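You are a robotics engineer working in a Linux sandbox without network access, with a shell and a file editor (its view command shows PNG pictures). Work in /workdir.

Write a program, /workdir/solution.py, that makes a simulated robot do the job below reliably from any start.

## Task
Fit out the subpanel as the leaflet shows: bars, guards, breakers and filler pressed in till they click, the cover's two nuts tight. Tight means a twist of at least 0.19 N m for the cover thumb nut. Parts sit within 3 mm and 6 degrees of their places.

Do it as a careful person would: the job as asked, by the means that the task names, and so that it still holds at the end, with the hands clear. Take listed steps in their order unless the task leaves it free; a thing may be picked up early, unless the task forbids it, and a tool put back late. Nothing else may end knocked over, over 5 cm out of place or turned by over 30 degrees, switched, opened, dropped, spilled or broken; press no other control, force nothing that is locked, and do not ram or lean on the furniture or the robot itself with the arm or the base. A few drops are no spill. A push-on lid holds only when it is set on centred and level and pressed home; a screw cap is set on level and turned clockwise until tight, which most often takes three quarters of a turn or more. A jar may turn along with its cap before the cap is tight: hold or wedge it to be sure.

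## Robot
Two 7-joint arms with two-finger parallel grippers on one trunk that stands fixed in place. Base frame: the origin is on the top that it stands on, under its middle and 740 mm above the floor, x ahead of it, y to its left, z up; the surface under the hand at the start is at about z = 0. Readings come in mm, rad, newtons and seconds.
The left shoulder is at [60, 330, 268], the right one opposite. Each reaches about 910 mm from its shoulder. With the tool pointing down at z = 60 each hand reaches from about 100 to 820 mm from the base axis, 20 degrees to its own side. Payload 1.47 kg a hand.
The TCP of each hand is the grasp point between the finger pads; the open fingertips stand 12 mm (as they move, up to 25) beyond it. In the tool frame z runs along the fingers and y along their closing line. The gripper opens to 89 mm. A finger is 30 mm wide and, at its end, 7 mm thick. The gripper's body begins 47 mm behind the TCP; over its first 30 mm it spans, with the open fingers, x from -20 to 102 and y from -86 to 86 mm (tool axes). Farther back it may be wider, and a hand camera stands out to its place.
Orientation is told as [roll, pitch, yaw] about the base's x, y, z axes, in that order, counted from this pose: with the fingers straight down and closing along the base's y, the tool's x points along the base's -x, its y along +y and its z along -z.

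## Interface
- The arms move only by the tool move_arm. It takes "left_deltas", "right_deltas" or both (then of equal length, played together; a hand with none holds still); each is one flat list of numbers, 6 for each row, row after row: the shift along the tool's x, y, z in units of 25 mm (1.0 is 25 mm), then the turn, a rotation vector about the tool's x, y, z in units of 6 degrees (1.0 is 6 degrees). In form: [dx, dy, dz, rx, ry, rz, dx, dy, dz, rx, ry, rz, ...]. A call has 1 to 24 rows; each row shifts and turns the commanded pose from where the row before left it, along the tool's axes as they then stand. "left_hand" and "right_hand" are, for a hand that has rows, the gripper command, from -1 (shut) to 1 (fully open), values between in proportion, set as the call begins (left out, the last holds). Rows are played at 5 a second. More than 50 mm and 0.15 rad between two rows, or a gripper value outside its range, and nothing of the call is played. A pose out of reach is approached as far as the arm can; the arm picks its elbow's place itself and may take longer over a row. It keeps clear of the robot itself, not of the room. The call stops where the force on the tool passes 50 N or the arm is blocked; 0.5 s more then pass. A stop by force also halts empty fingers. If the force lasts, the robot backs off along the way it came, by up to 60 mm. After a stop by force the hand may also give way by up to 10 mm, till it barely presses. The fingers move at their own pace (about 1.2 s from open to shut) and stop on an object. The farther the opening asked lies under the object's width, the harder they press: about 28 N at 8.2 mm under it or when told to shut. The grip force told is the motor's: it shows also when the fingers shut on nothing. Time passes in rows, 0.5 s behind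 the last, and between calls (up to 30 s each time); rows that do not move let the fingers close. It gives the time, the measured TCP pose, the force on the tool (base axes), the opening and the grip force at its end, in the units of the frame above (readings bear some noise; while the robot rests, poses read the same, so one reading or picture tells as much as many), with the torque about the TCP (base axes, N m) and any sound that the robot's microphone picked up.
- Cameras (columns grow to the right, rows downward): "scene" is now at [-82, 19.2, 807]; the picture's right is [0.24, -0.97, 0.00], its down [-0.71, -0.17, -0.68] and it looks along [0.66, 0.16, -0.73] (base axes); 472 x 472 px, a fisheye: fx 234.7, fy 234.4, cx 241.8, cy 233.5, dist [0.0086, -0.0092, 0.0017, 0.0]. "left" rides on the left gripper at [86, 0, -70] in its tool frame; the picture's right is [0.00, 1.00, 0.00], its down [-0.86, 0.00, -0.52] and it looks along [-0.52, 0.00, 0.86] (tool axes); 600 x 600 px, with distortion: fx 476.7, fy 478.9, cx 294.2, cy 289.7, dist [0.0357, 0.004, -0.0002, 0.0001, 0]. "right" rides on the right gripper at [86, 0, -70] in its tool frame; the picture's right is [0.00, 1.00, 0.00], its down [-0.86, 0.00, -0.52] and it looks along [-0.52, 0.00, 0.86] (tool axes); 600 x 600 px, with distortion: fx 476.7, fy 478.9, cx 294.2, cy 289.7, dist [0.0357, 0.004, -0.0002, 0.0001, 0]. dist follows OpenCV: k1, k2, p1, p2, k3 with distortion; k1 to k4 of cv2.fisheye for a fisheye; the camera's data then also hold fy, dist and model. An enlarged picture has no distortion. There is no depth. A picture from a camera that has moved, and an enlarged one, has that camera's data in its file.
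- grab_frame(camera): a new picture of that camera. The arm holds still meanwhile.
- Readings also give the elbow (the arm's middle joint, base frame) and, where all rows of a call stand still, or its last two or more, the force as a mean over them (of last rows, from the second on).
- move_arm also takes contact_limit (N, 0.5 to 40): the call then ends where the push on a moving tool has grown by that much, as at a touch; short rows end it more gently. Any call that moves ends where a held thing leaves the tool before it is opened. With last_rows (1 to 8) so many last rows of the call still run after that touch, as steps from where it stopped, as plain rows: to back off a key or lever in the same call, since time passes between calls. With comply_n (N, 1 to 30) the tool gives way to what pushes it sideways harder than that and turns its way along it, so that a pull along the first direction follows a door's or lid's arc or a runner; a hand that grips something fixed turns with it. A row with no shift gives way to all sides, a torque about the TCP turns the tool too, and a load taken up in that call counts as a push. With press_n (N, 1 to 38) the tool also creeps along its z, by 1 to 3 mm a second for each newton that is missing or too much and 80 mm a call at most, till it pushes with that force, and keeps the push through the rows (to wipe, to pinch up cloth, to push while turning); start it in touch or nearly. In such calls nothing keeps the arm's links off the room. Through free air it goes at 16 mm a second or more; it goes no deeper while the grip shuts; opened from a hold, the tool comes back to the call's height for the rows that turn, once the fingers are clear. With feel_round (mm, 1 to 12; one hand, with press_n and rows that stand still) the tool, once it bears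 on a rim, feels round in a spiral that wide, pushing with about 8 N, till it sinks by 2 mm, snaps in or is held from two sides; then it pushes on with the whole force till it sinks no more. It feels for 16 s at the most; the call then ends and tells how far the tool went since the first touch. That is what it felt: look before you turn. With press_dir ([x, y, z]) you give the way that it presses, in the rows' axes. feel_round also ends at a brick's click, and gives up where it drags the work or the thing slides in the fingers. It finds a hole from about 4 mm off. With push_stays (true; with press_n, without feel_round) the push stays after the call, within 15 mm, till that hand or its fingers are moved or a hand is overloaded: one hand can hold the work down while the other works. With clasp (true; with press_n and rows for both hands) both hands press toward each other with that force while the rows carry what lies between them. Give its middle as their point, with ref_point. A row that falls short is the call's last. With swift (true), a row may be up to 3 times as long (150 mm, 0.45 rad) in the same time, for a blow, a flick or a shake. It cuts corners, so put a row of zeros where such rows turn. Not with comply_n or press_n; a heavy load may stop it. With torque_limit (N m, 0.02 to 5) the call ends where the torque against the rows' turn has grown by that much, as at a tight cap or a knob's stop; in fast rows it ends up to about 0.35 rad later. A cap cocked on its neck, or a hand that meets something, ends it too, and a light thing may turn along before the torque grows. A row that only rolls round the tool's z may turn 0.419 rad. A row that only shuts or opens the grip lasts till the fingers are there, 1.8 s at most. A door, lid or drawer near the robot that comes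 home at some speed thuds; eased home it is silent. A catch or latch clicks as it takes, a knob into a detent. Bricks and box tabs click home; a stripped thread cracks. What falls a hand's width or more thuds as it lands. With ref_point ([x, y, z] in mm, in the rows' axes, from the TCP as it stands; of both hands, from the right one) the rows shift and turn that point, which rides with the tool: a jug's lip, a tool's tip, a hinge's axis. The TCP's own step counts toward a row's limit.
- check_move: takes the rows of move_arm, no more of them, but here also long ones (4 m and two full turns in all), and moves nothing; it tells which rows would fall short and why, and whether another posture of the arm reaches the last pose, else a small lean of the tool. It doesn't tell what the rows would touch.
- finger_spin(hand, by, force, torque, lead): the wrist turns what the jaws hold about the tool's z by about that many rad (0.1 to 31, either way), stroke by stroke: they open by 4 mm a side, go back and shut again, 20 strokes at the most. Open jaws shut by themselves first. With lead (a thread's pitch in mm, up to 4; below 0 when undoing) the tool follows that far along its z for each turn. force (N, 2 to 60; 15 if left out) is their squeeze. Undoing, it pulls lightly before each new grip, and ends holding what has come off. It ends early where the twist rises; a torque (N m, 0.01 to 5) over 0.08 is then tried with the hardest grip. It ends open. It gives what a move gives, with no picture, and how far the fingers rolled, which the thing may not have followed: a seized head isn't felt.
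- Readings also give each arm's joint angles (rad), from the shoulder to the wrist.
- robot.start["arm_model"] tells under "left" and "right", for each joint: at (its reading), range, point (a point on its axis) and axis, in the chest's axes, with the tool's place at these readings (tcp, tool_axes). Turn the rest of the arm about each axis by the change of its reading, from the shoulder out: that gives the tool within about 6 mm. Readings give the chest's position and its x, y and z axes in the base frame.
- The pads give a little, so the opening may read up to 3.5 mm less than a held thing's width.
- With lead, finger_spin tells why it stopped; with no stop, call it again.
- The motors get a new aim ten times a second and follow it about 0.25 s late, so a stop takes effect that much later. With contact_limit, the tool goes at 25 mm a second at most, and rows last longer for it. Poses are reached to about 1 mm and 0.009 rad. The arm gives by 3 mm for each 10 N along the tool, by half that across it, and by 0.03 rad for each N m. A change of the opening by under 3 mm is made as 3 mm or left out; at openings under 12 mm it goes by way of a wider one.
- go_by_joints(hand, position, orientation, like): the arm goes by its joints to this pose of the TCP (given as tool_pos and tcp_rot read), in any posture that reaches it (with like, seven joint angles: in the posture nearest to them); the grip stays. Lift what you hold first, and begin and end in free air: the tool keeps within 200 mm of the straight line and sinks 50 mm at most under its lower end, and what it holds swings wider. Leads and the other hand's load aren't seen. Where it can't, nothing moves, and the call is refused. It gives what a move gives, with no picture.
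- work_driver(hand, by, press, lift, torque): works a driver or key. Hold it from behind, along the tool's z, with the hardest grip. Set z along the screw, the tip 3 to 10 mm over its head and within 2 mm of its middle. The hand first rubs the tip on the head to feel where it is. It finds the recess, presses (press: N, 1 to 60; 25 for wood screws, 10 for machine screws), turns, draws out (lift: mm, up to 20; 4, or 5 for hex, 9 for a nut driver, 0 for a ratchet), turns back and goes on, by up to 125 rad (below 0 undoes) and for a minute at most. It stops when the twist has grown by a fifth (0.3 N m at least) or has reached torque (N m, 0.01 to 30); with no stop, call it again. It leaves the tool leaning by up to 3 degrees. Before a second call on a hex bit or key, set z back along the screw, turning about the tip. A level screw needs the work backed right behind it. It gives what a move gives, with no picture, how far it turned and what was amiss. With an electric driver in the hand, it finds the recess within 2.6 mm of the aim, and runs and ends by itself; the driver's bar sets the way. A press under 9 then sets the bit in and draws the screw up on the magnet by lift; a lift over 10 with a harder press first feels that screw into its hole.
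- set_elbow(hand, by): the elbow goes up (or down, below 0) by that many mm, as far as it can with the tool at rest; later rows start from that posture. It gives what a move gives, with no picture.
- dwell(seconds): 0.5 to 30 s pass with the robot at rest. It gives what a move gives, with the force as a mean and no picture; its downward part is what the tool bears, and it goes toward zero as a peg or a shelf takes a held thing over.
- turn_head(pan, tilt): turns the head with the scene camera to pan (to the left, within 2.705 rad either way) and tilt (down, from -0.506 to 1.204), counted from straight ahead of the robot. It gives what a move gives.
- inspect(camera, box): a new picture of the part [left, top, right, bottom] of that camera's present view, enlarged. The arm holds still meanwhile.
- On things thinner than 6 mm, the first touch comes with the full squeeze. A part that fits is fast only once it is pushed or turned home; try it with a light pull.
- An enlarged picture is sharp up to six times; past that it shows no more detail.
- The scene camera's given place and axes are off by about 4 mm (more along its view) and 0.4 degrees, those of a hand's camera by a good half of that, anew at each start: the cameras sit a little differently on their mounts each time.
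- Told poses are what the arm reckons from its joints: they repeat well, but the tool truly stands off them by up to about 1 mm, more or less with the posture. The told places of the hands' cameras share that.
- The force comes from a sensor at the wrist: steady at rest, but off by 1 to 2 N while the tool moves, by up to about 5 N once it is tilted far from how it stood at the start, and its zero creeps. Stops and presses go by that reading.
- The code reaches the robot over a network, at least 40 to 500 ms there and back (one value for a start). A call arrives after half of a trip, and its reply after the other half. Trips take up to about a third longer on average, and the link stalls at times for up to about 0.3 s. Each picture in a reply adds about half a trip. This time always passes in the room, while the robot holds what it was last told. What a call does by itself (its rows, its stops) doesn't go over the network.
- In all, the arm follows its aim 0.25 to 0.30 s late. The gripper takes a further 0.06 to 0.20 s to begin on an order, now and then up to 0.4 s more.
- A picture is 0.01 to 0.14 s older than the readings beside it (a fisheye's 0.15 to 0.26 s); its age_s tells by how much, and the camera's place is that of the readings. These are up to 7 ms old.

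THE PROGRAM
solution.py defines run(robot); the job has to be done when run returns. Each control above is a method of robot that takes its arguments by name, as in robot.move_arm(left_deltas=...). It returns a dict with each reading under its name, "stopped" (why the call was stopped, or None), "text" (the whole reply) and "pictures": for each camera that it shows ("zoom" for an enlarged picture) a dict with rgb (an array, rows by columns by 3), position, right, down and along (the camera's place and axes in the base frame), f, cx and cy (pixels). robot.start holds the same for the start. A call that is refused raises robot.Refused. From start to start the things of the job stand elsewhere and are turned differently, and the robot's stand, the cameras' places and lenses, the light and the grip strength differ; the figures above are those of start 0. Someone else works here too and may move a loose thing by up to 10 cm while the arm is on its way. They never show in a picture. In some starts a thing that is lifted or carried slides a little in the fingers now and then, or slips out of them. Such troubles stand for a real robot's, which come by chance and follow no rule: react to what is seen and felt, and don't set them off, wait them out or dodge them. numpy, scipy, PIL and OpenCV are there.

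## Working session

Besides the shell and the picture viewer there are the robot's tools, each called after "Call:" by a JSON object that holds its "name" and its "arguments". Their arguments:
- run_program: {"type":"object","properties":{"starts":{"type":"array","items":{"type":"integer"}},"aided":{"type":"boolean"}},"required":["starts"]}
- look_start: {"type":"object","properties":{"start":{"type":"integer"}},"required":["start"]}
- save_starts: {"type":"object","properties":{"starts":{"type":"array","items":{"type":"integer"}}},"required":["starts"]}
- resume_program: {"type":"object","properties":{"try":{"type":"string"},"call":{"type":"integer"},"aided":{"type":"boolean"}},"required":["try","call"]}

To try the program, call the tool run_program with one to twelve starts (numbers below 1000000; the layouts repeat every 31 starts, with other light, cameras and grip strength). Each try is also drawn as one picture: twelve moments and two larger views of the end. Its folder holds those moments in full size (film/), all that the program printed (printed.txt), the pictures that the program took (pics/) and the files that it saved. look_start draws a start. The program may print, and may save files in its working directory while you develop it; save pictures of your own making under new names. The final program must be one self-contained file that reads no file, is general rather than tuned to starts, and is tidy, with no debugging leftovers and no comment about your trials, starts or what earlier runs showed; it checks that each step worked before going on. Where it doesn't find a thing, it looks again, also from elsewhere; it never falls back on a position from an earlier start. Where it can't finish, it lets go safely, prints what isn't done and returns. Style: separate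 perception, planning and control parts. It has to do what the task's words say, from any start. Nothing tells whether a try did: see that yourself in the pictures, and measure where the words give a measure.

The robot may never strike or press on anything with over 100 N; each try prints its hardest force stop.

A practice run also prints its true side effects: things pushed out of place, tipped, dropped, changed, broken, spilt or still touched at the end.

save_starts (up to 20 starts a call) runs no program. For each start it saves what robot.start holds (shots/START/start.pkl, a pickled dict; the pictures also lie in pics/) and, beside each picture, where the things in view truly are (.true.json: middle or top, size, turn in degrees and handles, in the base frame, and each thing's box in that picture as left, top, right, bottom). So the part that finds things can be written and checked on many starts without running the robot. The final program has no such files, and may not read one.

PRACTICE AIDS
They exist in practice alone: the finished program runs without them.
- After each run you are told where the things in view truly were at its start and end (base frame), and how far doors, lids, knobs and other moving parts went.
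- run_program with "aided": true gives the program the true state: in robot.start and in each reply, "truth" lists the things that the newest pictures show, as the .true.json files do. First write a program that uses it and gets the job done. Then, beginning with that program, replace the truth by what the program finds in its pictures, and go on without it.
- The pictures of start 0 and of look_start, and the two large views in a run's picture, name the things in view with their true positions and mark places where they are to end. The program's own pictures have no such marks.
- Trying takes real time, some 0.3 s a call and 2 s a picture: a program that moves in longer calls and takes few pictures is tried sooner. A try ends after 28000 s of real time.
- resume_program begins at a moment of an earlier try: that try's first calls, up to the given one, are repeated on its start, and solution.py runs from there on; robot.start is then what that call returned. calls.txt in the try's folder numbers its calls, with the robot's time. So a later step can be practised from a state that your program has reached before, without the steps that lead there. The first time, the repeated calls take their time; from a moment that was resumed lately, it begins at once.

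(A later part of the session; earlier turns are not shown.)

```bash
cd /workdir; cat src/f_planner.py
```

```text
# =============================================================================
# Planning, part 2: room for the gripper, grips, places to turn a part over, routes
# =============================================================================

Move = namedtuple("Move", "side grip opening goal final")  # goal: the thing's pose when it is let go
Route = namedtuple("Route", "lift waypoints")  # straight up to lift, then by the joints through (pose, joints)

TRUNK = 68  # how near to the axis of an arm's trunk the robot lets a gripper come

# Postures to try, counted from the upright one: with the wrist rolled, with the wrist flipped outward, with the elbow out
POSTURES = np.array([[0] * 7] + [[s * swing, lean, s * roll, fold, s * twist, bend, s * spin] for swing, lean, roll, fold, twist, bend, spin in (
    (0, 0, 0, 0, 0.9, 0, 0), (0.9, -0.5, -0.7, 0.9, 2.6, -1.65, -2.6), (-0.63, -0.9, 0.9, 0.9, 0.6, 0, -0.54)) for s in (1, -1)])


@functools.cache
def gripper_points(*widths):
    """Points on the fingers, and on the rest of the gripper, at these openings."""
    return (surface([solid for width in widths for solid in fingers(width)], 5),
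            surface([solid for width in widths for solid in hand(width)], 12))


@functools.cache
def gripper_hull(width):
    """Fewer points, for the room that the robot keeps round its gripper."""
    return surface(fingers(width) + hand(max(width, 55)), 22)


@functools.cache
def skin(kind, spacing=10):
    return surface(kind.shape.solids, spacing)


def swept(load):
    """Points in the tool's frame that a held thing may take up if it turns a little between the pads."""
    return np.vstack([apply(about_pads(turn(Y, angle)) @ load.pose, skin(load.kind)) for angle in (-0.22, 0, 0.22)])


class Relief:
    """The height of whatever stands on each cell of the table."""

    def __init__(self, world, but=None):
        self.height = np.zeros(world.clear.shape, np.float32)
        layers = []
        for thing in world.things:
            for solid in thing.kind.shape.solids if thing is not but else ():
                corners = apply(thing.pose, solid)
                top = corners[:, 2].max()
                if thing.kind in (LEAFLET, MAST):  # these slant
                    cloud = (corners[:, None] + np.linspace(0, 1, 60)[:, None, None, None] * (corners - corners[:, None])).reshape(-1, 3)
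                    layers += [(z, cloud[cloud[:, 2] > z - 15]) for z in np.arange(top, 0, -15)]
                else:
                    layers.append((top, corners))
        for top, corners in sorted(layers, key=first):
            stamp(self.height, corners, float(top))
        for area, patch in blobs(world.strange):
            self.height[patch] = np.maximum(self.height[patch], 280 if area > 25000 else 100 if area > 6000 else 75 if area > 900 else 20)
        self.widened = {}

    def over(self, points, margin):
        """How high each point is over everything within margin mm of it sideways."""
        if margin not in self.widened:
            self.widened[margin] = widen(self.height, margin / CELL)
        return points[..., 2] - self.widened[margin][cells(points)]

    def admits(self, tools, widths, sideways=2, below=2):
        """For each tool pose: whether the gripper, at these openings, keeps so far beside or over everything."""
        free = np.ones(len(tools), bool)
        for stride in (16, 1):
            for points, more in zip(gripper_points(*widths), (0, 4)):
                for some in np.array_split(np.nonzero(free)[0], 1 + free.sum() // (400 * stride)):
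                    free[some] = self.over(apply_each(tools[some], points[::stride]), sideways + more).min(1) > below + more
        return free


@functools.cache
def all_grips(kind):
    """Every way to pinch such a thing: arrays of tool poses, widths, firmness and a number for each direction."""
    tools, widths, firmness = [], [], []
    weight = np.average([solid.mean(0) for solid in kind.shape.solids], 0, [ConvexHull(solid).volume for solid in kind.shape.solids])
    for (axis, solid), angle in itertools.product(kind.pinches, np.arange(48) * 7.5 * DEG):
        low, high, across = solid.min(0), solid.max(0), np.eye(3)[axis]
        middle, width = (low + high) / 2, high[axis] - low[axis]
        if width > WIDEST - 10:
            continue
        face = np.stack(np.meshgrid(*[[0] if k == axis else np.arange(-half + 1.5, half - 1, 1.5)
                                      for k, half in enumerate((high - low) / 2)]), -1).reshape(-1, 3)
        ahead = apply(turn(across, angle), np.roll(across, 1))
        aside = np.cross(across, ahead)
        u, v, centre = face @ aside, face @ ahead, (weight - middle) @ np.transpose([aside, ahead])
        offsets, depths = np.arange(-45, 46, 2.5), v.min() + np.arange(3, 36, 1.5)
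        beside, within = (np.abs(u - offsets[:, None]) < PAD - 1) * 1.0, (v < depths[:, None]).T * 1.0
        count = np.maximum(beside @ within, 1e-3)
        lever = np.hypot(beside * u @ within / count - centre[0], beside * v @ within / count - centre[1])
        firm = np.log(np.minimum(count * 2.25, 300) / 300) - lever / 80
        proud = skin(kind, 2) - middle  # what stands out over the faces has to stay clear of the fingers
        proud = proud[np.abs(proud @ across) > width / 2 + 1]
        clash = (np.abs(proud @ aside - offsets[:, None]) < PAD + 2.5) * 1.0 @ ((proud @ ahead)[:, None] < depths + 2.5)
        i, j = np.nonzero((count > min(18, 0.5 * len(face))) & (clash == 0))
        for s in SIDES:
            some = np.tile(pose(rotation=np.transpose([s * aside, s * across, ahead])), (len(i), 1, 1)).astype(np.float32)
            some[:, :3, 3] = middle + offsets[i, None] * aside + (depths[j, None] - fingertip(width)) * ahead
            tools.append(some)
            widths.append(np.full(len(i), width))
            firmness.append(firm[i, j])
    if kind is NUT:  # it can be pinched from any side
        rolls = np.float32(kind.twins[:18:3])
        tools, widths, firmness = [roll @ some for roll in rolls for some in tools], widths * len(rolls), firmness * len(rolls)
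    family = [np.full(len(some), number) for number, some in enumerate(tools)]
    return [np.concatenate(values) for values in (tools, widths, firmness, family)]


def lowest_point(T, grips, widths):
    """How high over the table the gripper's lowest corner is, for grips on a thing in this pose."""
    heights = np.zeros(len(grips))
    for width in np.unique(widths):
        corners = np.vstack(fingers(width) + [solid + (0, 0, 3) for solid in hand(min(width + 14, WIDEST))])
        up = T[2] @ grips[widths == width]
        heights[widths == width] = (up[:, :3] @ corners[ConvexHull(corners).vertices].T).min(1) + up[:, 3]
    return heights


def grip_number(kind, number):
    tools, widths, _, _ = all_grips(kind)
    return Grip(pose(tools[number, :3, 3], Rotation.from_matrix(tools[number, :3, :3]).as_matrix()), float(widths[number]))


@functools.cache
def fits_round(kind, up, number, opening):
    """Whether the open gripper slides down past a thing that lies with this side up."""
    outside = apply(grip_number(kind, number).tool, np.vstack(gripper_points(opening)))
    outside = outside[norm(np.cross(outside - kind.middle, up)) < kind.radius + 5]
    return not kind.shape.hides(1e5 * np.array(up), outside, 2).any()


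def halfway(a, b):
    """A posture about halfway between two, if possible one in which the wrist isn't straight."""
    return max((a + share * (b - a) for share in (0.5, 0.38, 0.62, 0.25, 0.75)), key=lambda joints: min(abs(joints[5]), 0.2))


def wander(a, b, free, allowed):
    """A path between two postures by way of random ones, grown from both ends; or None."""
    rng, trees = np.random.default_rng(0), ([[a]], [[b]])
    for k in range(800):
        mine, theirs = trees[k % 2], trees[1 - k % 2]
        path = mine[rng.integers(len(mine))]
        via = path[-1] + rng.normal(0, 0.3, 7)
        if allowed(via) and free(path[-1], via):
            mine.append(path + [via])
            other = min(theirs, key=lambda branch: norm(branch[-1] - via))
            if free(via, other[-1]):
                rest, path = (mine[-1] + other[::-1])[::-1 if k % 2 else 1], [a]
                while len(rest) > 1:  # leave out what isn't needed
                    rest = rest[next((n for n in range(len(rest) - 1, 1, -1) if free(rest[0], rest[n])), 1):]
                    path.append(rest[0])
                return path
    return None


class Planner:
    def __init__(self, start, world):
        self.world, self.arms = world, {side: Kinematics(start, side) for side in ("left", "right")}
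        self.refused = []  # (side, tool pose) that the robot would not or could not take

    # ---- reach

    def link_room(self, side, joints, relief):
        """How far the forearm and the wrist could sink."""
        forearm, wrist = self.arms[side].spine(joints)
        return np.minimum(relief.over(forearm, 56).min(1) - 62, relief.over(wrist, 46).min(1) - 52)

    def self_room(self, side, joints, width):
        """How far the forearm, the wrist and the gripper keep from the mast and from the trunks of both arms."""
        arm, other = self.arms[side], next(arm for name, arm in self.arms.items() if name != side)
        tools, pivots, axes = arm.forward(joints)
        shoulder = (pivots[:, 1] - 50 * axes[:, 1])[:, None]  # the housing that stands out beside the upper arm
        room = []
        for points, radius in ((np.hstack(arm.spine(joints)), 50), (apply_each(tools, gripper_hull(width)), 0)):
            mast = np.hypot(points[..., 0] + (points[..., 2] - 85) / 9, points[..., 1]) - 40
            trunk = norm(points[..., :2] - other.base) - np.interp(points[..., 2] + radius, (150, 200), (TRUNK, 105))
            own = np.hypot(norm(points[..., :2] - arm.base), np.maximum(0, points[..., 2] - 268)) - (54 if radius else TRUNK)
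            room.append(np.min([mast, trunk, own, norm(points - shoulder) - (56 if radius else 72)], (0, 2)) - radius)
        return np.minimum(*room)

    def off_trunks(self, tools, width):
        """How much nearer to the arms' trunks the robot would let the gripper come."""
        room = np.full(len(tools), np.inf)
        for arm in self.arms.values():
            near = norm(tools[:, :2, 3] - arm.base) < 250
            room[near] = norm(apply_each(tools[near], gripper_hull(width))[..., :2] - arm.base).min(1) - TRUNK
        return room

    def reach(self, side, tools, relief, width, rise=70):
        """Joint angles for tool poses, and how awkward each is: infinite if the arm can't go there and rise from there."""
        arm, tools = self.arms[side], np.reshape(tools, (-1, 4, 4))
        best, least = np.zeros((len(tools), 7)), np.full(len(tools), np.inf)
        radius = norm(tools[:, :2, 3] - 150 * tools[:, :2, 2] - arm.base)
        for change in POSTURES:
            flipped = abs(change[4]) > 2
            todo = np.nonzero((least > 1.0) & (radius < 290) if flipped else np.isinf(least) & (radius < 760))[0]
            if not len(todo):
                continue
            joints, low_ok = arm.solve(tools[todo], wrap(arm.upright_posture(tools[todo]) + change), 30, not change[2])
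            above, high_ok = arm.solve(raised(tools[todo], rise), joints, 8, False)
            spare = np.minimum(*(np.minimum(q - arm.low, arm.high - q).min(1) for q in (joints, above)))
            bent = np.minimum(np.abs(joints[:, 5]), np.abs(above[:, 5]))
            room = np.minimum(self.self_room(side, joints, width), self.self_room(side, above, width))
            good = low_ok & high_ok & (np.abs(above - joints).max(1) < 0.8) & (spare > 0.005)
            good &= (room > 0) & (self.link_room(side, joints, relief) > 0) & (np.abs(joints[:, 2]) < 1.4) & (joints[:, 1] > -1.15)
            cost = 3 * np.maximum(0, [0.4 - bent, 0.3 - spare, 0.9 - joints[:, 3], 0.5 - room / 60]).sum(0) + 0.4 * flipped
            better = good & (cost < least[todo])
            best[todo[better]], least[todo[better]] = joints[better], cost[better]
        for other, T in self.refused:
            alike = (norm(tools[:, :3, 3] - T[:3, 3]) < (40 if norm(T[:2, 3] - arm.base) > 200 else 4)) & (np.abs(tools[:, :3, :3] - T[:3, :3]).max((1, 2)) < 0.1)
            least[alike & (other == side)] = np.inf
        return best, least

    def viewpoints(self, side, point, distance, joints, tilts=(0.0, 0.35, 0.6)):
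        """Tool poses from which the hand's camera looks at a point, the handiest first."""
        relief, tools, costs = Relief(self.world), [], []
        for tilt, yaw in itertools.product(tilts, np.arange(12) * 30 * DEG):
            tool = hanging((0, 0, 0), yaw, 0.5434 - tilt)
            camera = tool @ CAMERA
            tools.append(pose(point - distance * camera[:3, 2] - camera[:3, 3]) @ tool)
            costs.append(2 * (tilt - tilts[0]) ** 2)
        tools = np.array(tools)
        postures, awkward = self.reach(side, tools, relief, WIDEST, 20)
        costs = costs + awkward + 0.1 * norm(postures - joints)
        eyes = (tools @ CAMERA)[:, None, :3, 3]
        in_sight = relief.over(point + np.linspace(0.3, 1, 30)[:, None] * (eyes - point), 30).min(1) > 0
        costs = np.where(relief.admits(tools, (WIDEST,), 12, 17), costs + 3 * ~in_sight, np.inf)
        return [tools[k] for k in np.argsort(costs) if np.isfinite(costs[k])]

    def nearest_sides(self, point):
        return sorted(self.arms, key=lambda side: norm(point[:2] - self.arms[side].base) - 250 * (side == "left"))

    # ---- routes

    def shaft(self, side, tool, joints, width):
        """The poses straight over this one that the arm can rise through, with their joint angles."""
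        tools = np.array([raised(tool, by) for by in range(0, 400, 10)])
        postures, ok = self.arms[side].solve(tools, joints, 14, False)
        room = self.self_room(side, postures, width)
        ok &= (room > min(0, room[0]) - 1) & (np.abs(np.diff(postures, axis=0, prepend=postures[:1])).max(1) < 0.25)
        return list(zip(tools, postures))[:1 + np.cumprod(ok[1:]).sum()]

    def stages(self, side, a, b):
        """Cuts a move by the joints into pieces that keep the tool near a straight line; gives their ends."""
        path = self.arms[side].forward(np.linspace(a, b, 9))[0][:, :3, 3]
        straight = norm(path - np.linspace(path[0], path[-1], 9)).max() < 120 and path[:, 2].min() > path[(0, -1), 2].min() - 25
        if straight and np.abs(b - a)[:6].max() < 1.5:
            return [b]
        return self.stages(side, a, halfway(a, b)) + self.stages(side, halfway(a, b), b)

    def route(self, side, tool, joints, goal, width, load=None, may_rise=True):
        """A way from a pose to somewhere straight over the goal; load: a held thing, with its pose in the tool's frame."""
        relief, arm, width = Relief(self.world), self.arms[side], 5 * round(width / 5)
        cloud = np.vstack(gripper_points(min(width + 4, WIDEST)) + ((swept(load),) if load else ()))

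        def headroom(postures):
            points = apply_each(arm.forward(postures)[0], cloud)
            return np.min([relief.over(points, 14).min(1) - 15, self.link_room(side, postures, relief) - 5,
                           self.self_room(side, postures, width) - 10], 0)

        def free(a, b):
            room = headroom(np.linspace(a, b, 4 + int(np.abs(b - a).max() / 0.05)))
            return room.min() >= min(0, room[0], room[-1]) - 1

        def lifted(shaft, height):
            points = apply(shaft[0][0], cloud)
            by = max(height - points[:, 2].min(), min(130 - points[:, 2].min(), 20 - relief.over(points, 14).min()))
            return shaft[int(np.clip(math.ceil(by / 10), 0, len(shaft) - 1))]

        targets = [target[0] for target, awkward in (self.reach(side, goal, relief, width, rise) for rise in (70, 20)) if np.isfinite(awkward[0])]
        if not targets:
            return None
        up, down = self.shaft(side, tool, joints, width)[:None if may_rise else 1], self.shaft(side, goal, targets[0], width)

        def along(path, start, end):
            stages = [stage for p, q in zip(path, path[1:]) for stage in self.stages(side, p, q)]
            return Route(start, list(zip(list(arm.forward(stages)[0][:-1]) + [end], stages)))

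        for height in (80, 125, 180, 250, 320):
            (start, a), (end, b) = lifted(up, height), lifted(down, height)
            detours = [] if height < 125 else [
                np.array([(1 - share) * a[0] + share * b[0], shoulder, 0, elbow, 0, 1.0, (1 - roll) * a[6] + roll * b[6]])
                for shoulder, elbow in ((0.0, 2.0), (-0.3, 2.0), (0.1, 1.5)) for share, roll in ((0.5, 0.5), (0, 0), (1, 1), (0, 1), (1, 0))]
            for path in [[a, b]] + [[a, via, b] for via in detours]:
                if all(free(p, q) for p, q in zip(path, path[1:])):
                    return along(path, start, end)
        (start, a), (end, b) = lifted(up, 180), lifted(down, 180)
        path = wander(a, b, free, lambda via: abs(via[5]) > 0.35 and (via > arm.low).all() and (via < arm.high).all() and headroom(via)[0] > 10)
        return path and along(path, start, end)

    # ---- moves

    def final_moves(self, kind, T, step, relief):
        """Grips that take a part from where it lies straight to its seat, the best first."""
        seat, found = self.world.box.pose @ step.seat, []
        twins = kind.twins[:len(kind.twins) // 2] if kind is NUT else kind.twins
        grips = [(twin, grip, number) for number, grip in enumerate(step.grips) for twin in twins]
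        picks = np.array([T @ twin @ grip.tool for twin, grip, _ in grips])
        sets = np.array([seat @ grip.tool for grip in step.grips])
        width = step.grips[0].width
        crowded = relief.over(apply_each(sets, gripper_points(width)[1]), 4).min(1) < 2
        for extra, side in itertools.product((14, 8), self.arms):
            opening = max(width + extra, 18)
            usable = np.nonzero(relief.admits(picks, (width, opening), 4 if extra > 8 else 2))[0]
            if len(usable):
                before, pick_cost = self.reach(side, picks[usable], relief, opening)
                after, set_cost = self.reach(side, sets, relief, width + 6)
                for k, posture, cost in zip(usable, before, pick_cost):
                    twin, grip, number = grips[k]
                    cost += set_cost[number] + 0.08 * norm(after[number] - posture) + norm(grip.tool[:2, 3]) / 40
                    if np.isfinite(cost) and not crowded[number]:
                        move = Move(side, Grip(twin @ grip.tool, width), opening, seat @ inverse(twin), True)
                        found.append((cost + (extra < 14) + 0.5 * (side == "right"), move))
        return [move for _, move in sorted(found, key=first)]

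    def pickable(self, kind, T, rest, relief, each=1):
        """(cost, side, grip, opening) for grips that can take a thing where it lies and set it down in this rest.

        So many grips are tried from each direction.
        """
        tools, widths, firmness, family = all_grips(kind)
        at_pick, at_rest = T[2] @ tools, rest[2] @ tools
        keep = np.nonzero((at_pick[:, 2] < 0.01) & (at_rest[:, 2] < 0.01) & (np.abs(at_pick[:, 1]) < 0.6) & (np.abs(at_rest[:, 1]) < 0.1))[0]
        spare = np.minimum(*(lowest_point(P, tools[keep], widths[keep]) for P in (T, rest)))
        keep, spare = keep[spare > 2.5], spare[spare > 2.5]
        costs = -firmness[keep] - 0.05 * np.minimum(spare, 8) + 0.25 * (2 + at_pick[keep, 2] + at_rest[keep, 2]) ** 2
        order = np.argsort(costs)
        order = order[np.unique(np.column_stack([family[keep[order]], np.floor(tools[keep[order], :3, 3] / 5)]), axis=0, return_index=True)[1]]
        keep, costs, options = keep[order], costs[order], []
        ups, served = [tuple(P[2, :3].round(2)) for P in (T, rest)], Counter()
        for width, extra in itertools.product(np.unique(widths[keep]).tolist(), (14, 8)):
            opening, found = min(width + extra, WIDEST), []
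            some = np.nonzero((widths[keep] == width) & ~np.isin(family[keep], [n for n in served if served[n] == each]))[0]
            some = some[relief.admits(T @ tools[keep[some]], (width, opening), 4 if extra > 8 else 2)]
            aside = self.off_trunks(T @ tools[keep[some]], opening)
            some, cost = some[aside > 0], (costs[some] + np.maximum(0, 1 - aside / 15) + 0.4 * (extra < 14))[aside > 0]
            tries = Counter()
            for k in np.argsort(cost):
                number = keep[some[k]]
                tries[family[number]] += 1
                if served[family[number]] < each and tries[family[number]] < 25 and all(fits_round(kind, up, number, opening) for up in ups):
                    served[family[number]] += 1
                    found.append((cost[k], grip_number(kind, number)))
            for side in self.arms if found else ():
                _, awkward = self.reach(side, [T @ grip.tool for _, grip in found], relief, opening)
                options += [(cost + 0.5 * more + 0.6 * (side == "right"), side, grip, opening)
                            for (cost, grip), more in zip(found, awkward) if np.isfinite(more)]
        return sorted(options, key=first)

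    def places(self, side, kind, rest, grip, opening, near, relief):
        """Poses in this rest, on bare mat, in which the held thing can be set down; the best first."""
        world, base = self.world, self.arms[side].base
        held = rest @ grip.tool
        footprint = norm(apply(rest, kind.shape.corners)[:, :2]).max()
        bare = (world.clear | (relief.height == 0) & ~world.strange & (norm(CELLS - near[:2]) < kind.radius)) & (relief.height == 0)
        free = cv2.distanceTransform((widen(widen(bare, 2), -2) & world.table).astype(np.uint8), cv2.DIST_L2, 5)[::8, ::8] * CELL - footprint
        spots = np.dstack([CELLS[::8, ::8], np.zeros(free.shape)])
        distance = norm(spots[..., :2] - base)
        usable = (free > 15) & (distance > 220) & (distance < 720) & (spots[..., 0] > 120) & world.station(spots)
        usable &= widen(world.table, -(footprint + 35) / CELL)[::8, ::8] > 0
        spots, free, distance = spots[usable], free[usable], distance[usable]
        costs = (norm(spots - near) + norm(spots - world.box.pose[:3, 3])) / 700
        costs += np.maximum(0, [(45 - free) / 30, (distance - 600) / 150, (300 - distance) / 100, (280 - spots[:, 0]) / 120]).sum(0)
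        yaws = np.arange(24) * 15 * DEG
        costs = costs[:, None] + np.zeros(len(yaws))
        if held[2, 2] > -0.75:  # a tool that lies nearly level has to point away from the shoulder
            turned = np.abs(wrap(heading(held[:3, 2]) + yaws - np.arctan2(*(spots[:, :2] - base).T[::-1])[:, None]))
            costs += np.where((turned < 110 * DEG) & (distance[:, None] > 330), np.maximum(0, 520 - distance[:, None]) / 150, np.inf)
        order = np.argsort(costs, None)[:np.isfinite(costs).sum()]
        for batch in np.array_split(order, 1 + len(order) // 500) if len(order) else ():
            i, j = np.unravel_index(batch, costs.shape)
            goals = np.array([flat(*spots[a, :2], yaws[b]) for a, b in zip(i, j)]) @ rest
            roomy = np.nonzero(relief.admits(goals @ grip.tool, (grip.width, opening), 8))[0]
            if len(roomy):
                _, awkward = self.reach(side, goals[roomy] @ grip.tool, relief, opening)
                for k in np.argsort(costs[i, j][roomy] + awkward)[:np.isfinite(awkward).sum()]:
                    yield goals[roomy[k]]

    def moves(self, thing, step):
        """First moves of the ways to bring a part to its seat, the shortest ways first."""
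        kind, relief = thing.kind, Relief(self.world, thing)
        rests = {tuple((rest @ twin)[2, :3].round()): (number, rest @ twin)
                 for number, rest in enumerate(kind.rests) for twin in kind.twins[::-(-len(kind.twins) // 4)]}.values()
        failures = Counter()  # how often a rest has led nowhere with so many moves left

        @functools.cache
        def options(key, each):
            T = np.reshape(key, (4, 4))
            found = [(cost + 0.3 * (number > 0) + 0.3 * (number == kind.rest_of(T)), number, rest, *way)
                     for number, rest in rests for cost, *way in self.pickable(kind, T, rest, relief, each)[:6]]
            return sorted(found, key=first)

        def search(T, left, each=1):
            if not left:
                yield from self.final_moves(kind, T, step, relief)
                return
            patience = 24 if left == 1 else 3
            for _, number, rest, side, grip, opening in options(tuple(T.flat), each):
                tried, places = [], self.places(side, kind, rest, grip, opening, apply(T, kind.middle), relief)
                for goal in places if failures[number, left] < patience else ():
                    if failures[number, left] >= patience or len(tried) >= patience / 2:
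                        break
                    if all(norm(goal[:3, 3] - other[:3, 3]) > 80 or np.abs(goal - other)[:3, :3].max() > 0.4 for other in tried):
                        tried.append(goal)
                        if next(search(goal, left - 1), None):
                            yield Move(side, grip, opening, goal, False)
                        else:
                            failures[number, left] += 1

        for each, detours in ((1, 0), (1, 1), (1, 2), (1, 3), (8, 1), (8, 2), (8, 3)):
            failures.clear()
            yield from search(thing.pose, detours, each)

    def moves_away(self, thing, point):
        """Moves that take a part, as it lies, out of the way of a point."""
        kind, relief = thing.kind, Relief(self.world, thing)
        rest = kind.grounded(thing.pose)
        for _, side, grip, opening in self.pickable(kind, thing.pose, rest, relief)[:4]:
            goal = next((T for T in self.places(side, kind, rest, grip, opening, thing.middle, relief) if norm(T[:3, 3] - point) > 190), None)
            if goal is not None:
                yield Move(side, grip, opening, goal, False)

    def choices(self, things, step):
        """(part, move) for first moves with one of these parts; then for moves that clear the room round the first."""
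        for thing in things:
            yield from ((thing, move) for move in itertools.islice(self.moves(thing, step), 12))
        point = things[0].middle
        for other in sorted(self.world.things, key=lambda other: norm(other.middle - point)):
            if other.loose and other is not things[0] and norm(other.middle - point) < other.kind.radius + 70:
                yield from ((other, move) for move in self.moves_away(other, point))
```

```bash
cd /workdir; cat src/g_control.py src/h_scout.py
```

```text
# =============================================================================
# Control: the arms' moves, grips and pictures
# =============================================================================


GIVE, SKEW = 0.55, 0.35  # how far the arm gives, in mm for each newton, and what share of that it goes astray


class Setback(Exception):
    """Something went otherwise than planned; where is the spot that needs a new look, if any."""

    def __init__(self, reason, where=None):
        super().__init__(reason)
        self.where = where


class Obstacle(Setback):
    """The arm or the tool met something on its way."""


class Arm:
    def __init__(self, robot, side):
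        self.robot, self.side = robot, side
        self.mount, self.calibrated = np.eye(4), False
        self.base = np.array(robot.start["arm_model"][side]["point"][0][:2])
        self.clicked, self.tare = False, np.zeros(3)
        self._note(robot.start)
        self.aim = self.tool  # the commanded pose, from which the rows of a move count

    def _note(self, reply):
        def reading(name):
            return reply[f"{self.side}_{name}"]
        self.tool = tool_pose(reading("tool_pos"), reading("tcp_rot"))
        self.joints, self.width = np.array(reading("joint angles")), reading("width")
        self.force, self.torque = np.array(reading("ft_force")), np.array(reading("torque"))
        self.stopped, self.text = reply["stopped"] or "", reply["text"]
        self.clicked |= "snap" in str(reply.get("heard"))

    def _call(self, control, **arguments):
        try:
            self._note(getattr(self.robot, control)(**arguments))
        except self.robot.Refused as refusal:
            self.stopped = ""
            raise Setback(f"the robot refused a move: {refusal}") from None

    def _play(self, rows, width=None, **options):
        if width is not None:
            options[f"{self.side}_hand"] = float(np.clip(2 * width / WIDEST - 1, -1, 1))
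        options = {name: value for name, value in options.items() if value is not None}
        self._call("move_arm", **{f"{self.side}_deltas": np.ravel(rows).tolist()}, **options)

    def _rows(self, goal, step, swing=0.1):
        """Rows that lead straight to a pose."""
        change = inverse(self.aim) @ goal
        twist = rotvec(change)
        count = max(1, math.ceil(max(norm(change[:3, 3]) / step, norm(twist) / swing)))
        return [[*Rotation.from_rotvec(-twist * k / count).apply(change[:3, 3] / count / 25), *(twist / count / (6 * DEG))]
                for k in range(count)]

    def _check_arrival(self, goal, push=0.0):
        miss = norm(self.tool[:3, 3] - goal[:3, 3]) - GIVE * push
        self.aim = goal if miss < 3 and not self.stopped else self.tool
        if self.stopped:
            raise (Setback if "left the tool" in self.stopped else Obstacle)(self.stopped, self.tool[:3, 3])
        if miss > 8:
            raise Obstacle(f"a move fell short by {miss:.0f} mm")

    def _verdict(self, goal):
        try:
            return self.robot.check_move(**{f"{self.side}_deltas": np.ravel(self._rows(goal, 100, 0.5)).tolist()})["text"]
        except self.robot.Refused:
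            return ""

    def can_reach(self, goal):
        """Whether the robot would go straight to this pose."""
        return "every row is in reach" in self._verdict(goal)

    def can_take(self, goal):
        """Whether the robot has any posture for this pose."""
        return "no clear posture" not in self._verdict(goal)

    def line(self, goal, step=25.0, touch=None):
        """Goes straight to a pose. With touch, it stops where it meets so many newtons, and tells whether it did."""
        rows, before = self._rows(goal, step), self.force
        for k in range(0, len(rows), 24):
            self._play(rows[k:k + 24], contact_limit=touch)
            if self.stopped:
                break
        if touch and "as much as was asked" in self.stopped:
            way = unit(goal[:3, 3] - self.aim[:3, 3])
            self.aim = pose(self.aim[:3, 3] + way * (way @ (self.tool[:3, 3] - self.aim[:3, 3])), goal[:3, :3])
            return True
        self._check_arrival(goal, norm(self.force - before) if touch else 0)
        return False

    def rise(self, by, **options):
        return self.line(raised(self.aim, by), **options)

    def sink(self, goal):
        """Sinks through what should be free air."""
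        if self.line(goal, 5, 8):
            self.rise(30)
            raise Obstacle("something is in the way", goal[:3, 3])

    def swing(self, goal, joints):
        """Goes by the joints to a pose, in the posture nearest to these angles."""
        self._call("go_by_joints", hand=self.side, position=goal[:3, 3].tolist(), orientation=tool_angles(goal), like=joints.tolist())
        self._check_arrival(goal)

    def grip(self, width):
        self._play([[0] * 6], width)

    def settle(self, goal):
        """Goes to a pose, and makes up for what the readings show it to be off sideways."""
        self.line(goal)
        for _ in range(2):
            miss = (goal - self.tool)[:2, 3]
            if norm(miss) > 0.3:
                self.line(shift(*miss) @ self.aim)

    def press(self, forces):
        """Leans on what the tool touches with each of these forces in turn, straight down, till it clicks."""
        outward = np.append(unit(self.tool[:2, 3] - self.base), 0)
        give = GIVE * (np.eye(3) + SKEW * (np.outer(outward, Z) + np.outer(Z, outward)))
        for force in forces:
            if not self.clicked:
                goal = pose(-give @ (force * Z - self.force + self.tare)) @ self.aim
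                self._play(self._rows(goal, 3))
                self.aim = self.tool if self.stopped else goal
        relaxed = pose(self.tool[:3, 3], self.aim[:3, :3])
        self._play(self._rows(relaxed, 10))
        self.aim = self.tool if self.stopped else relaxed

    def touch(self, goal, step, force):
        """Goes slowly toward a pose till it meets something; tells whether it did."""
        self.tare = self.force
        return self.line(goal, step, force)

    def spin(self, by, **options):
        self._call("finger_spin", hand=self.side, by=by, **options)
        self.aim = self.tool

    def picture(self, box=(5, 5, 595, 595)):
        reply = self.robot.inspect(camera=self.side, box=[int(value) for value in box])
        self.clicked |= "snap" in str(reply.get("heard"))
        return View(reply["pictures"]["zoom"], self.side, self.mount)


class Body:
    """Both arms, moved one at a time along planned routes."""

    def __init__(self, robot, planner):
        self.planner, self.arms = planner, {side: Arm(robot, side) for side in planner.arms}
        self.load = None  # a thing in the working hand, with its pose in the tool's frame

    def parking(self, side):
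        base = self.planner.arms[side].base
        return hanging((base[0], base[1] + math.copysign(500, base[1]), 380), math.copysign(math.pi / 2, base[1]))

    def park(self, arm):
        if norm(arm.tool[:3, 3] - self.parking(arm.side)[:3, 3]) > 30:
            self.planner.refused[:] = [entry for entry in self.planner.refused if entry[1][2, 3] < 370]
            self.travel(arm, self.parking(arm.side))

    def use(self, side):
        """This arm, with the other out of its way."""
        for arm in self.arms.values():
            if arm.side != side:
                self.park(arm)
        return self.arms[side]

    def swing(self, arm, goal, joints, cuts=4):
        """Goes by the joints to a pose; where the robot finds no way there, in shorter stages."""
        try:
            arm.swing(goal, joints)
        except Setback as setback:
            if "no way" not in str(setback) or not cuts:
                raise
            via = halfway(arm.joints, joints)
            self.swing(arm, self.planner.arms[arm.side].forward(via)[0][0], via, cuts - 1)
            self.swing(arm, goal, joints, cuts - 1)

    def travel(self, arm, goal, width=None, may_rise=True):
        """Brings the tool to a free place straight over a pose that it can reach from there, with the fingers at this opening."""
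        route = self.planner.route(arm.side, arm.aim, arm.joints, goal, width or arm.width, self.load, may_rise)
        if route and route.lift[2, 3] > arm.aim[2, 3] + 1:
            try:
                arm.line(route.lift)
            except Setback:
                if arm.stopped:
                    raise
                return self.travel(arm, goal, width, False)
        try:
            if route is None:
                raise Setback("there is no route")
            if width and abs(width - arm.width) > 3:
                arm.grip(width)
            for waypoint in route.waypoints:
                self.swing(arm, *waypoint)
            if arm.aim[2, 3] > goal[2, 3] + 1 and not arm.can_reach(goal):
                raise Setback("a pose is out of reach")
        except Setback as setback:
            if setback.where is None:
                self.planner.refused.append((arm.side, goal))
            raise

# =============================================================================
# Looking: where to point the cameras, and when
# =============================================================================


@functools.cache
def finger_shape(width):
    return Shape(fingers(width) + hand(width)[:2], piece=100.0)


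class Lost(Setback):
    """A part is found nowhere."""


class Scout:
    def __init__(self, body):
        self.body, self.planner, self.world = body, body.planner, body.planner.world

    def view(self, arm, *box):
        """A picture, with all that is known to hide things in it."""
        view, load = arm.picture(*box), self.body.load
        view.blockers = [(finger_shape(round(arm.width)), view.tool)] + [(t.kind.shape, t.pose) for t in self.world.things if not t.loose]
        if load:
            view.blockers.append((load.kind.shape, view.tool @ load.pose))
        return view

    def closer(self, arm, view, point, reach=80.0):
        """An enlarged picture of what lies within reach of a point."""
        half = np.clip(reach * view.f / apply(inverse(view.pose), point)[2], 50, 295)
        middle = np.clip(view.project(point), half + 2, 598 - half)
        return self.view(arm, (*(middle - half), *(middle + half)))

    def aim(self, point, distance, sides=None, choose=lambda tools: tools, **options):
        """Points a hand's camera at a spot, and gives that arm."""
        for side in sides or self.planner.nearest_sides(point):
            for tool in choose(self.planner.viewpoints(side, point, distance, self.body.arms[side].joints, **options))[:3]:
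                try:
                    arm = self.body.use(side)
                    self.body.travel(arm, tool, WIDEST)
                    if arm.aim[2, 3] > tool[2, 3] + 1:
                        arm.line(tool)
                    return arm
                except Setback:
                    continue
        raise Setback("no camera gets a view of the place")

    def sweep(self):
        """Finders for pictures from high over the whole table."""
        finders = []
        for side, headings in (("right", (35, -10)), ("left", (-75, -25, 25, 65, 105))):
            arm = self.body.use(side)
            for angle in np.multiply(headings, DEG):
                tool = hanging((0, 0, 0), angle, 0.5434)
                eye = apply(flat(*self.planner.arms[side].base, angle), (400, 0, 540))
                try:
                    self.body.travel(arm, pose(eye - (tool @ CAMERA)[:3, 3]) @ tool)
                    finders.append(self.world.read(self.view(arm)))
                except Setback:
                    continue
        return finders

    def survey(self):
        """Finds the box, the leaflet and the cover, and notes where else something stands."""
        for arm in self.body.arms.values():
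            with contextlib.suppress(Setback):
                arm.rise(max(0, 420 - arm.aim[2, 3]))
        world, finders = self.world, self.sweep()
        world.box = world.find_large(BOX, finders)
        if not world.box:
            raise Setback("the subpanel isn't in sight")
        leaflet = world.find_large(LEAFLET, finders, world.box.pose @ shift(y=300))
        for reach in (25, 5) if leaflet else ():  # in one picture alone, its print passes for its edge
            leaflet.pose = fit_on_table([finder.view for finder in finders], LEAFLET, leaflet.pose, reach)[0]
        world.find_large(COVER, finders)
        for finder in finders:
            world.update(finder)

    def calibrate(self, side):
        """Measures how a hand's camera sits on its mount, by the box as seen from several sides."""
        arm, world, views = self.body.arms[side], self.world, []
        if arm.calibrated:
            return

        def most_different(tools):
            return sorted(tools, key=lambda tool: -min((norm(rotvec(inverse(view.tool) @ tool)) for view in views), default=0))
        for tilt in (0.0, 0.5, 0.2, 0.55):
            try:
                self.aim(apply(world.box.pose, (0, 0, 30)), 340, [side], most_different, tilts=(tilt,))
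                views.append(self.view(arm))
            except Setback:
                continue
        if len(views) < 2:
            raise Setback("the box can't be seen from enough sides")
        change, mount, match = calibrate(views, [world.box] + world.fitted)
        if match.support < 0.2:
            raise Setback("the box doesn't look as expected")
        if not any(other.calibrated for other in self.body.arms.values()):
            world.box.pose = change @ world.box.pose
        arm.mount, arm.calibrated = mount, True

    def look(self, point, distance=330.0, doubted=()):
        """Brings what is known round a spot up to date, finding the doubted things anew; gives the arm and its picture."""
        sides = [side for side in self.planner.nearest_sides(point) if self.planner.viewpoints(side, point, distance, np.zeros(7))]
        if not sides:
            raise Setback("no camera gets a view of the place")
        self.calibrate(sides[0])
        arm = self.aim(point, distance, sides)
        view = self.view(arm)
        self.world.things[:] = [thing for thing in self.world.things if thing not in doubted]
        self.world.update(self.world.read(view), functools.partial(self.closer, arm, view))
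        return arm, view

    def explore(self, enough):
        """Looks where parts may lie, till enough() is true."""
        visited = []
        while not enough() and len(visited) < 16:
            spot = self.world.unexplored(visited)
            if spot is None:
                break
            visited.append(spot)
            try:
                self.look(spot, 380)
            except Setback:
                continue
        return enough()

    def search(self, kind):
        """Looks for a part that isn't where it was: first nearby, then over the whole table again."""
        if not self.explore(lambda: self.world.of_kind(kind)):
            self.world.forget(self.world.box.middle, math.inf)
            for finder in self.sweep():
                self.world.update(finder)
            if not self.explore(lambda: self.world.of_kind(kind)):
                raise Lost("the part isn't in sight")

    def review(self, point):
        """A new look round a spot where something went amiss, and a close one at each part there."""
        world, point = self.world, np.append(point[:2], 10)
        covers = [thing for thing in world.of_kind(COVER) if norm(thing.middle - point) < 120]
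        world.forget(point, 140)
        arm, view = self.look(point, 480 if covers else 330, covers)
        for thing in [t for t in world.things if t.loose and t.kind in PARTS and norm(t.middle - point) < 70 and world.on_mat(t)]:
            kind = thing.kind
            finder = world.enlarged(self.closer(arm, view, thing.middle, kind.radius + 20), thing)
            found = finder.identify(finder.view.project(thing.middle), PARTS, [(kind, kind.rest_of(thing.pose))])
            merit, seen = finder.rate(kind, thing.pose)
            if found and found[0] > merit + 0.02:
                merit, seen = found
            thing.kind, thing.pose = seen.kind, seen.pose
            if merit < 0.1:
                world.things.remove(thing)

    def confirm(self, arm, thing):
        """From just over a thing: its pose as this arm sees it, or None if it lies so differently that a new plan is due."""
        kind, view = thing.kind, self.view(arm)
        if view.blocked(apply(thing.pose, kind.shape.middle)).mean() > 0.75:
            return thing.pose
        merit, change = fit_lying(view, kind, thing.pose, 6)
        if merit < 0.55:
            merit, change = max((merit + 0.05, change), fit_lying(view, kind, thing.pose, 20), key=first)
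        flipped = False
        for flip in kind.flips:
            other, more = fit_lying(view, kind, change @ thing.pose @ flip, 3)
            if other > merit + 0.015:
                merit, change, flipped, thing.pose = other, more @ change, True, thing.pose @ flip
        if merit < 0.42:
            if not self.world.on_mat(thing):
                self.world.things.remove(thing)
            raise Setback("the part has moved", thing.middle)
        seen, moved = change @ thing.pose, norm(apply(change @ thing.pose - thing.pose, kind.shape.corners)).max()
        thing.pose = flat(*(seen[:2, 3] - thing.pose[:2, 3]), 0) @ pose(thing.pose[:3, 3], (flat(0, 0, rotvec(change)[2]) @ thing.pose)[:3, :3])
        thing.kind = Finder(view, self.world.mats[arm.side]).best_sort(kind, seen, 6)
        return None if flipped or moved > 12 or thing.kind is not kind else seen

    def locate(self, arm, thing, seat):
        """How far a thing that was let go stands off its seat; its pose is brought up to date."""
        kind = thing.kind
        spread = (0.4, 0.4, 3, 0.003, 0.003, 1e-4) if kind is NUT else (2, 2, 3, 3 / kind.radius, 3 / kind.radius, 2 / kind.radius)
        change, match = fit_near(self.view(arm), [Thing(kind, seat)], apply(seat, kind.middle), spread, 8)
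        if match.support < 0.3:
            return math.inf
        thing.pose = change @ thing.pose
        return norm(apply(change @ seat - seat, kind.shape.corners)).max()
```

```bash
cd /workdir; cat src/i_handling.py src/j_job.py
```

```text
# =============================================================================
# Handling: taking a part, setting it down, and fitting it
# =============================================================================


FORCES = (12, 22, 31, 39, 46)  # the steps by which a push grows till a part clicks
TIGHT = 0.26  # the twist for a nut, in N m: well over the 0.19 asked


class Handler:
    """Carries out one planned move of one thing."""

    def __init__(self, scout, thing, move):
        self.scout, self.body, self.world = scout, scout.body, scout.world
        self.thing, self.kind, self.move = thing, thing.kind, move
        self.arm = self.body.use(move.side)

    def pick(self):
        """Takes the thing; or leaves it and says no, if it lies otherwise than the plan supposed."""
        arm, thing, grip, opening = self.arm, self.thing, self.move.grip, self.move.opening
        self.body.travel(arm, thing.pose @ grip.tool, opening)
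        tips = apply(thing.pose @ grip.tool, gripper_points(opening)[0])
        height = apply(thing.pose, self.kind.shape.corners)[:, 2].max() + 10 - tips[:, 2].min()
        arm.sink(raised(thing.pose @ grip.tool, height))
        seen = self.scout.confirm(arm, thing)
        if seen is None:
            return False
        arm.line(raised(seen @ grip.tool, height))
        arm.sink(seen @ grip.tool)
        arm.grip(max(0, grip.width - 12))
        if not self.holds():
            arm.grip(opening)
            arm.rise(height)
            self.body.planner.refused.append((arm.side, seen @ grip.tool))
            raise Setback("the fingers didn't shut on the part", thing.middle)
        self.world.things.remove(thing)
        self.body.load = Thing(self.kind, inverse(grip.tool))
        return True

    def holds(self):
        return -4.5 < self.arm.width - self.move.grip.width < 2.5

    def hover(self, goal):
        """Brings the load just over all that is near its goal, and sees how it sits in the fingers.

        Gives the picture, the height, and how far the load has slid: infinite if it can't be made out.
        """
        arm, load = self.arm, self.body.load
        tool = goal @ inverse(load.pose)
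        height = max(12, 6 - Relief(self.world).over(apply(tool, swept(load)), 6).min())
        if norm(arm.aim[:2, 3] - tool[:2, 3]) > 15 or norm(rotvec(inverse(arm.aim) @ tool)) > 0.4:
            self.body.travel(arm, tool)
        arm.sink(raised(tool, height))
        if not self.holds():
            raise Setback("the part has left the fingers", arm.tool[:3, 3])
        view = self.scout.view(arm)
        for reach in (6, 15):
            held, match = fit_in_hand(view, self.kind, load.pose, reach)
            if match.support > 0.4:
                slide, load.pose = norm(apply(held - load.pose, self.kind.shape.corners)).max(), held
                return view, height, slide
        return view, height, math.inf

    def let_go(self, opening, T):
        self.thing, self.body.load = Thing(self.kind, T), None
        self.world.things.append(self.thing)
        self.arm.grip(opening)

    def set_down(self, goal):
        arm = self.arm
        seen = self.hover(goal)[2] < math.inf
        tool = goal @ inverse(self.body.load.pose)
        if seen:
            arm.sink(raised(tool, 6))
        arm.touch(raised(tool, -3), 1.5, 3)
        self.let_go(self.move.opening, goal)
        arm.rise(15, step=5)

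    def put_back(self):
        """After a setback: gets the hand empty, with its load on the mat. Tells whether it was still held."""
        arm, planner, grip = self.arm, self.body.planner, self.move.grip
        goal = self.thing.pose if self.world.on_mat(self.thing) else None
        for _ in range(5):
            arm.grip(max(0, grip.width - 12))
            if not self.holds():
                self.body.load = None
                return False
            if goal is not None:
                with contextlib.suppress(Setback):
                    self.set_down(goal)
                if not self.body.load:
                    return True
                planner.refused.append((arm.side, goal @ grip.tool))
            rest = self.kind.grounded(self.move.goal)
            goal = next(planner.places(arm.side, self.kind, rest, grip, self.move.opening, arm.tool[:3, 3], Relief(self.world)), None)
        with contextlib.suppress(Setback):
            arm.touch(raised(arm.aim, -arm.aim[2, 3]), 5, 4)
        self.let_go(self.move.opening, arm.tool @ self.body.load.pose)
        return True

    def fit(self, step):
        """Sets the load on its seat and makes it fast there."""
        arm, kind = self.arm, self.kind
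        aside = pose(1.5 * step.aside * self.world.box.pose[:3, 0])
        for miss in ((0, 0), (0, 0), (1.2, 0), (-1.2, 0), (0, 1.2), (0, -1.2)):
            seat, height = self.line_up()
            tool, short = shift(*miss) @ seat @ inverse(self.body.load.pose), self.shortfall()
            arm.settle(aside @ raised(tool, height))
            arm.clicked = False
            arm.touch(raised(tool, short or -3), 3, 10 if kind in BREAKERS + [FILLER] else 4)
            if arm.tool[2, 3] - tool[2, 3] < short + (10 if kind is NUT else 4.5):
                self.make_fast(seat, short)
            if not self.body.load:
                break
            arm.rise(tool[2, 3] + height - arm.aim[2, 3], step=8)
        if self.thing.loose:
            raise Setback("the part doesn't go home")

    def line_up(self):
        """Brings the load over its seat. Gives the seat's pose as this arm sees it, and the height."""
        world, goal = self.world, self.move.goal
        view, height, slide = self.hover(goal)
        if slide > 6:
            view, height, slide = self.hover(goal)
        if slide == math.inf:
            raise Setback("the part can't be made out between the fingers")
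        return fit_box(view, [world.box] + world.fitted, goal[:3, 3])[0] @ goal, height

    def shortfall(self):
        """How far over its seat a breaker has to be let go, where the fingers have no room beside its neighbours."""
        points = apply(self.move.goal @ inverse(self.body.load.pose), gripper_points(self.move.grip.width)[0])
        points = points + np.arange(4, 40)[:, None, None] * Z
        clash = [thing.kind.shape.holds(apply(inverse(thing.pose), points), 0.5).any(1) for thing in self.world.fitted if thing.kind in BREAKERS]
        return 6 + np.nonzero(clash)[1].max() if self.kind in BREAKERS and np.any(clash) else 0

    def make_fast(self, seat, short):
        """Presses or screws the load home. A part that doesn't click is kept in the fingers where they can press it."""
        arm, kind = self.arm, self.kind
        if kind is NUT:
            self.screw_down(seat)
        elif kind is COVER:
            self.release()
            self.note(self.scout.locate(arm, self.thing, seat) < 6)
        elif short or kind in BARS or kind is GUARD:  # bars and guards would slide in the fingers under the whole push
            if not short:
                arm.press(FORCES[:1])
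            self.release(short)
            if self.thing.loose:
                self.press_on_top(seat)
        else:
            arm.press(FORCES)
            if arm.clicked:
                self.release()

    def note(self, home):
        if home and self.thing.loose:
            self.thing.loose, self.thing.pose = False, self.move.goal
            self.world.fitted.append(self.thing)

    def release(self, short=0):
        self.let_go(self.move.grip.width + 6, self.move.goal)
        self.note(self.arm.clicked)
        self.arm.rise(22 + short, step=8)

    def press_on_top(self, seat):
        arm, corners = self.arm, self.kind.shape.corners
        spot = corners[corners[:, 2] > self.kind.shape.high[2] - 0.1].mean(0)
        top = hanging(apply(seat, spot + fingertip(0) * Z), heading(arm.aim[:, 0]))
        arm.grip(0)
        arm.line(raised(top, max(6, arm.aim[2, 3] - top[2, 3])))
        arm.touch(raised(top, -3), 2, 4)
        arm.press(FORCES)
        self.note(arm.clicked)
        arm.rise(15, step=8)
        if self.thing.loose:
            self.scout.locate(arm, self.thing, seat)

    def screw_down(self, seat):
        arm, width = self.arm, self.move.grip.width
        self.let_go(width + 8, self.move.goal)
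        arm.settle(hanging(apply(seat, (0, 0, 9.5 + fingertip(width))), heading(arm.aim[:, 0])))
        for _ in range(6):
            arm.spin(31, force=15, torque=TIGHT, lead=1.0)
            if arm.stopped:
                break
        tight = "torque asked for" in arm.stopped
        arm.rise(22, step=8)
        self.note(self.scout.locate(arm, self.thing, seat) < 2.5 and tight)

# =============================================================================
# The job: fetch each part, turn it upright where need be, and fit it
# =============================================================================


class Job:
    def __init__(self, robot):
        feet = [Thing(COLUMN, shift(*model["point"][0][:2]), False) for model in map(robot.start["arm_model"].get, ("left", "right"))]
        self.world = World(feet + [Thing(MAST, shift(), False)])
        self.planner = Planner(robot.start, self.world)
        self.body = Body(robot, self.planner)
        self.scout = Scout(self.body)
        self.todo = leaflet_steps()

    def prepare(self):
        self.scout.survey()
        self.scout.calibrate("left")
        wanted = Counter(step.kind for step in self.todo)
        self.scout.explore(lambda: all(len(self.world.of_kind(kind)) >= count for kind, count in wanted.items()))

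    def work(self):
        while self.todo:
            self.do(self.todo[0])
            self.todo.pop(0)

    def leave(self):
        for arm in self.body.arms.values():
            try:
                self.body.park(arm)
            except Setback as setback:
                print(f"The {arm.side} arm stays where it is: {setback}")
        for step in self.todo:
            print(f"Not done: {step.name}")

    def do(self, step):
        """Works at one step till its part is fast."""
        doubt, setbacks, fitted = None, 0, len(self.world.fitted)
        self.planner.refused.clear()
        for _ in range(30):
            try:
                spot, doubt = doubt, None
                if spot is not None:
                    self.scout.review(spot)
                if setbacks == 4:  # the right part may yet lie elsewhere
                    self.scout.explore(lambda: False)
                self.advance(step)
            except Setback as setback:
                print(f"{step.name}: {setback}")
                doubt, setbacks = setback.where, setbacks + (5 if isinstance(setback, Lost) else 1)
            if len(self.world.fitted) > fitted:
                return
            if setbacks > 9:
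                break
        raise Setback(f"giving up on the {step.name}")

    def advance(self, step):
        """Makes one move with the step's part."""
        self.scout.search(step.kind)
        thing, move = self.choose(step)
        self.scout.calibrate(move.side)
        handler = Handler(self.scout, thing, move)
        try:
            if handler.pick():
                handler.fit(step) if move.final else handler.set_down(move.goal)
        except Setback as setback:
            thing.troubles += 1
            if isinstance(setback, Obstacle):
                self.planner.refused.append((move.side, (move.goal if self.body.load else thing.pose) @ move.grip.tool))
            where = handler.arm.tool[:3, 3]
            if self.body.load and not handler.put_back():
                raise Setback("the part slipped out of the fingers", where) from setback
            raise

    def choose(self, step):
        """The best planned move whose poses the robot can take, and the part that it moves."""
        def bother(thing):
            return thing.troubles // 2, self.world.on_mat(thing), step.kind.rest_of(thing.pose) > 0, norm(thing.middle - self.world.box.middle)
        things = sorted(self.world.of_kind(step.kind), key=bother)
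        for thing, move in self.planner.choices(things, step):
            arm = self.body.use(move.side)
            beyond = [T @ move.grip.tool for T in (thing.pose, move.goal) if not arm.can_take(T @ move.grip.tool)]
            if not beyond:
                return thing, move
            self.planner.refused += [(move.side, tool) for tool in beyond]
        self.planner.refused.clear()
        raise Setback("there is no way to take the part", things[0].middle)


def run(robot):
    job = Job(robot)
    try:
        job.prepare()
        job.work()
    except Setback as setback:
        print(f"Stopped: {setback}")
    finally:
        job.leave()
```

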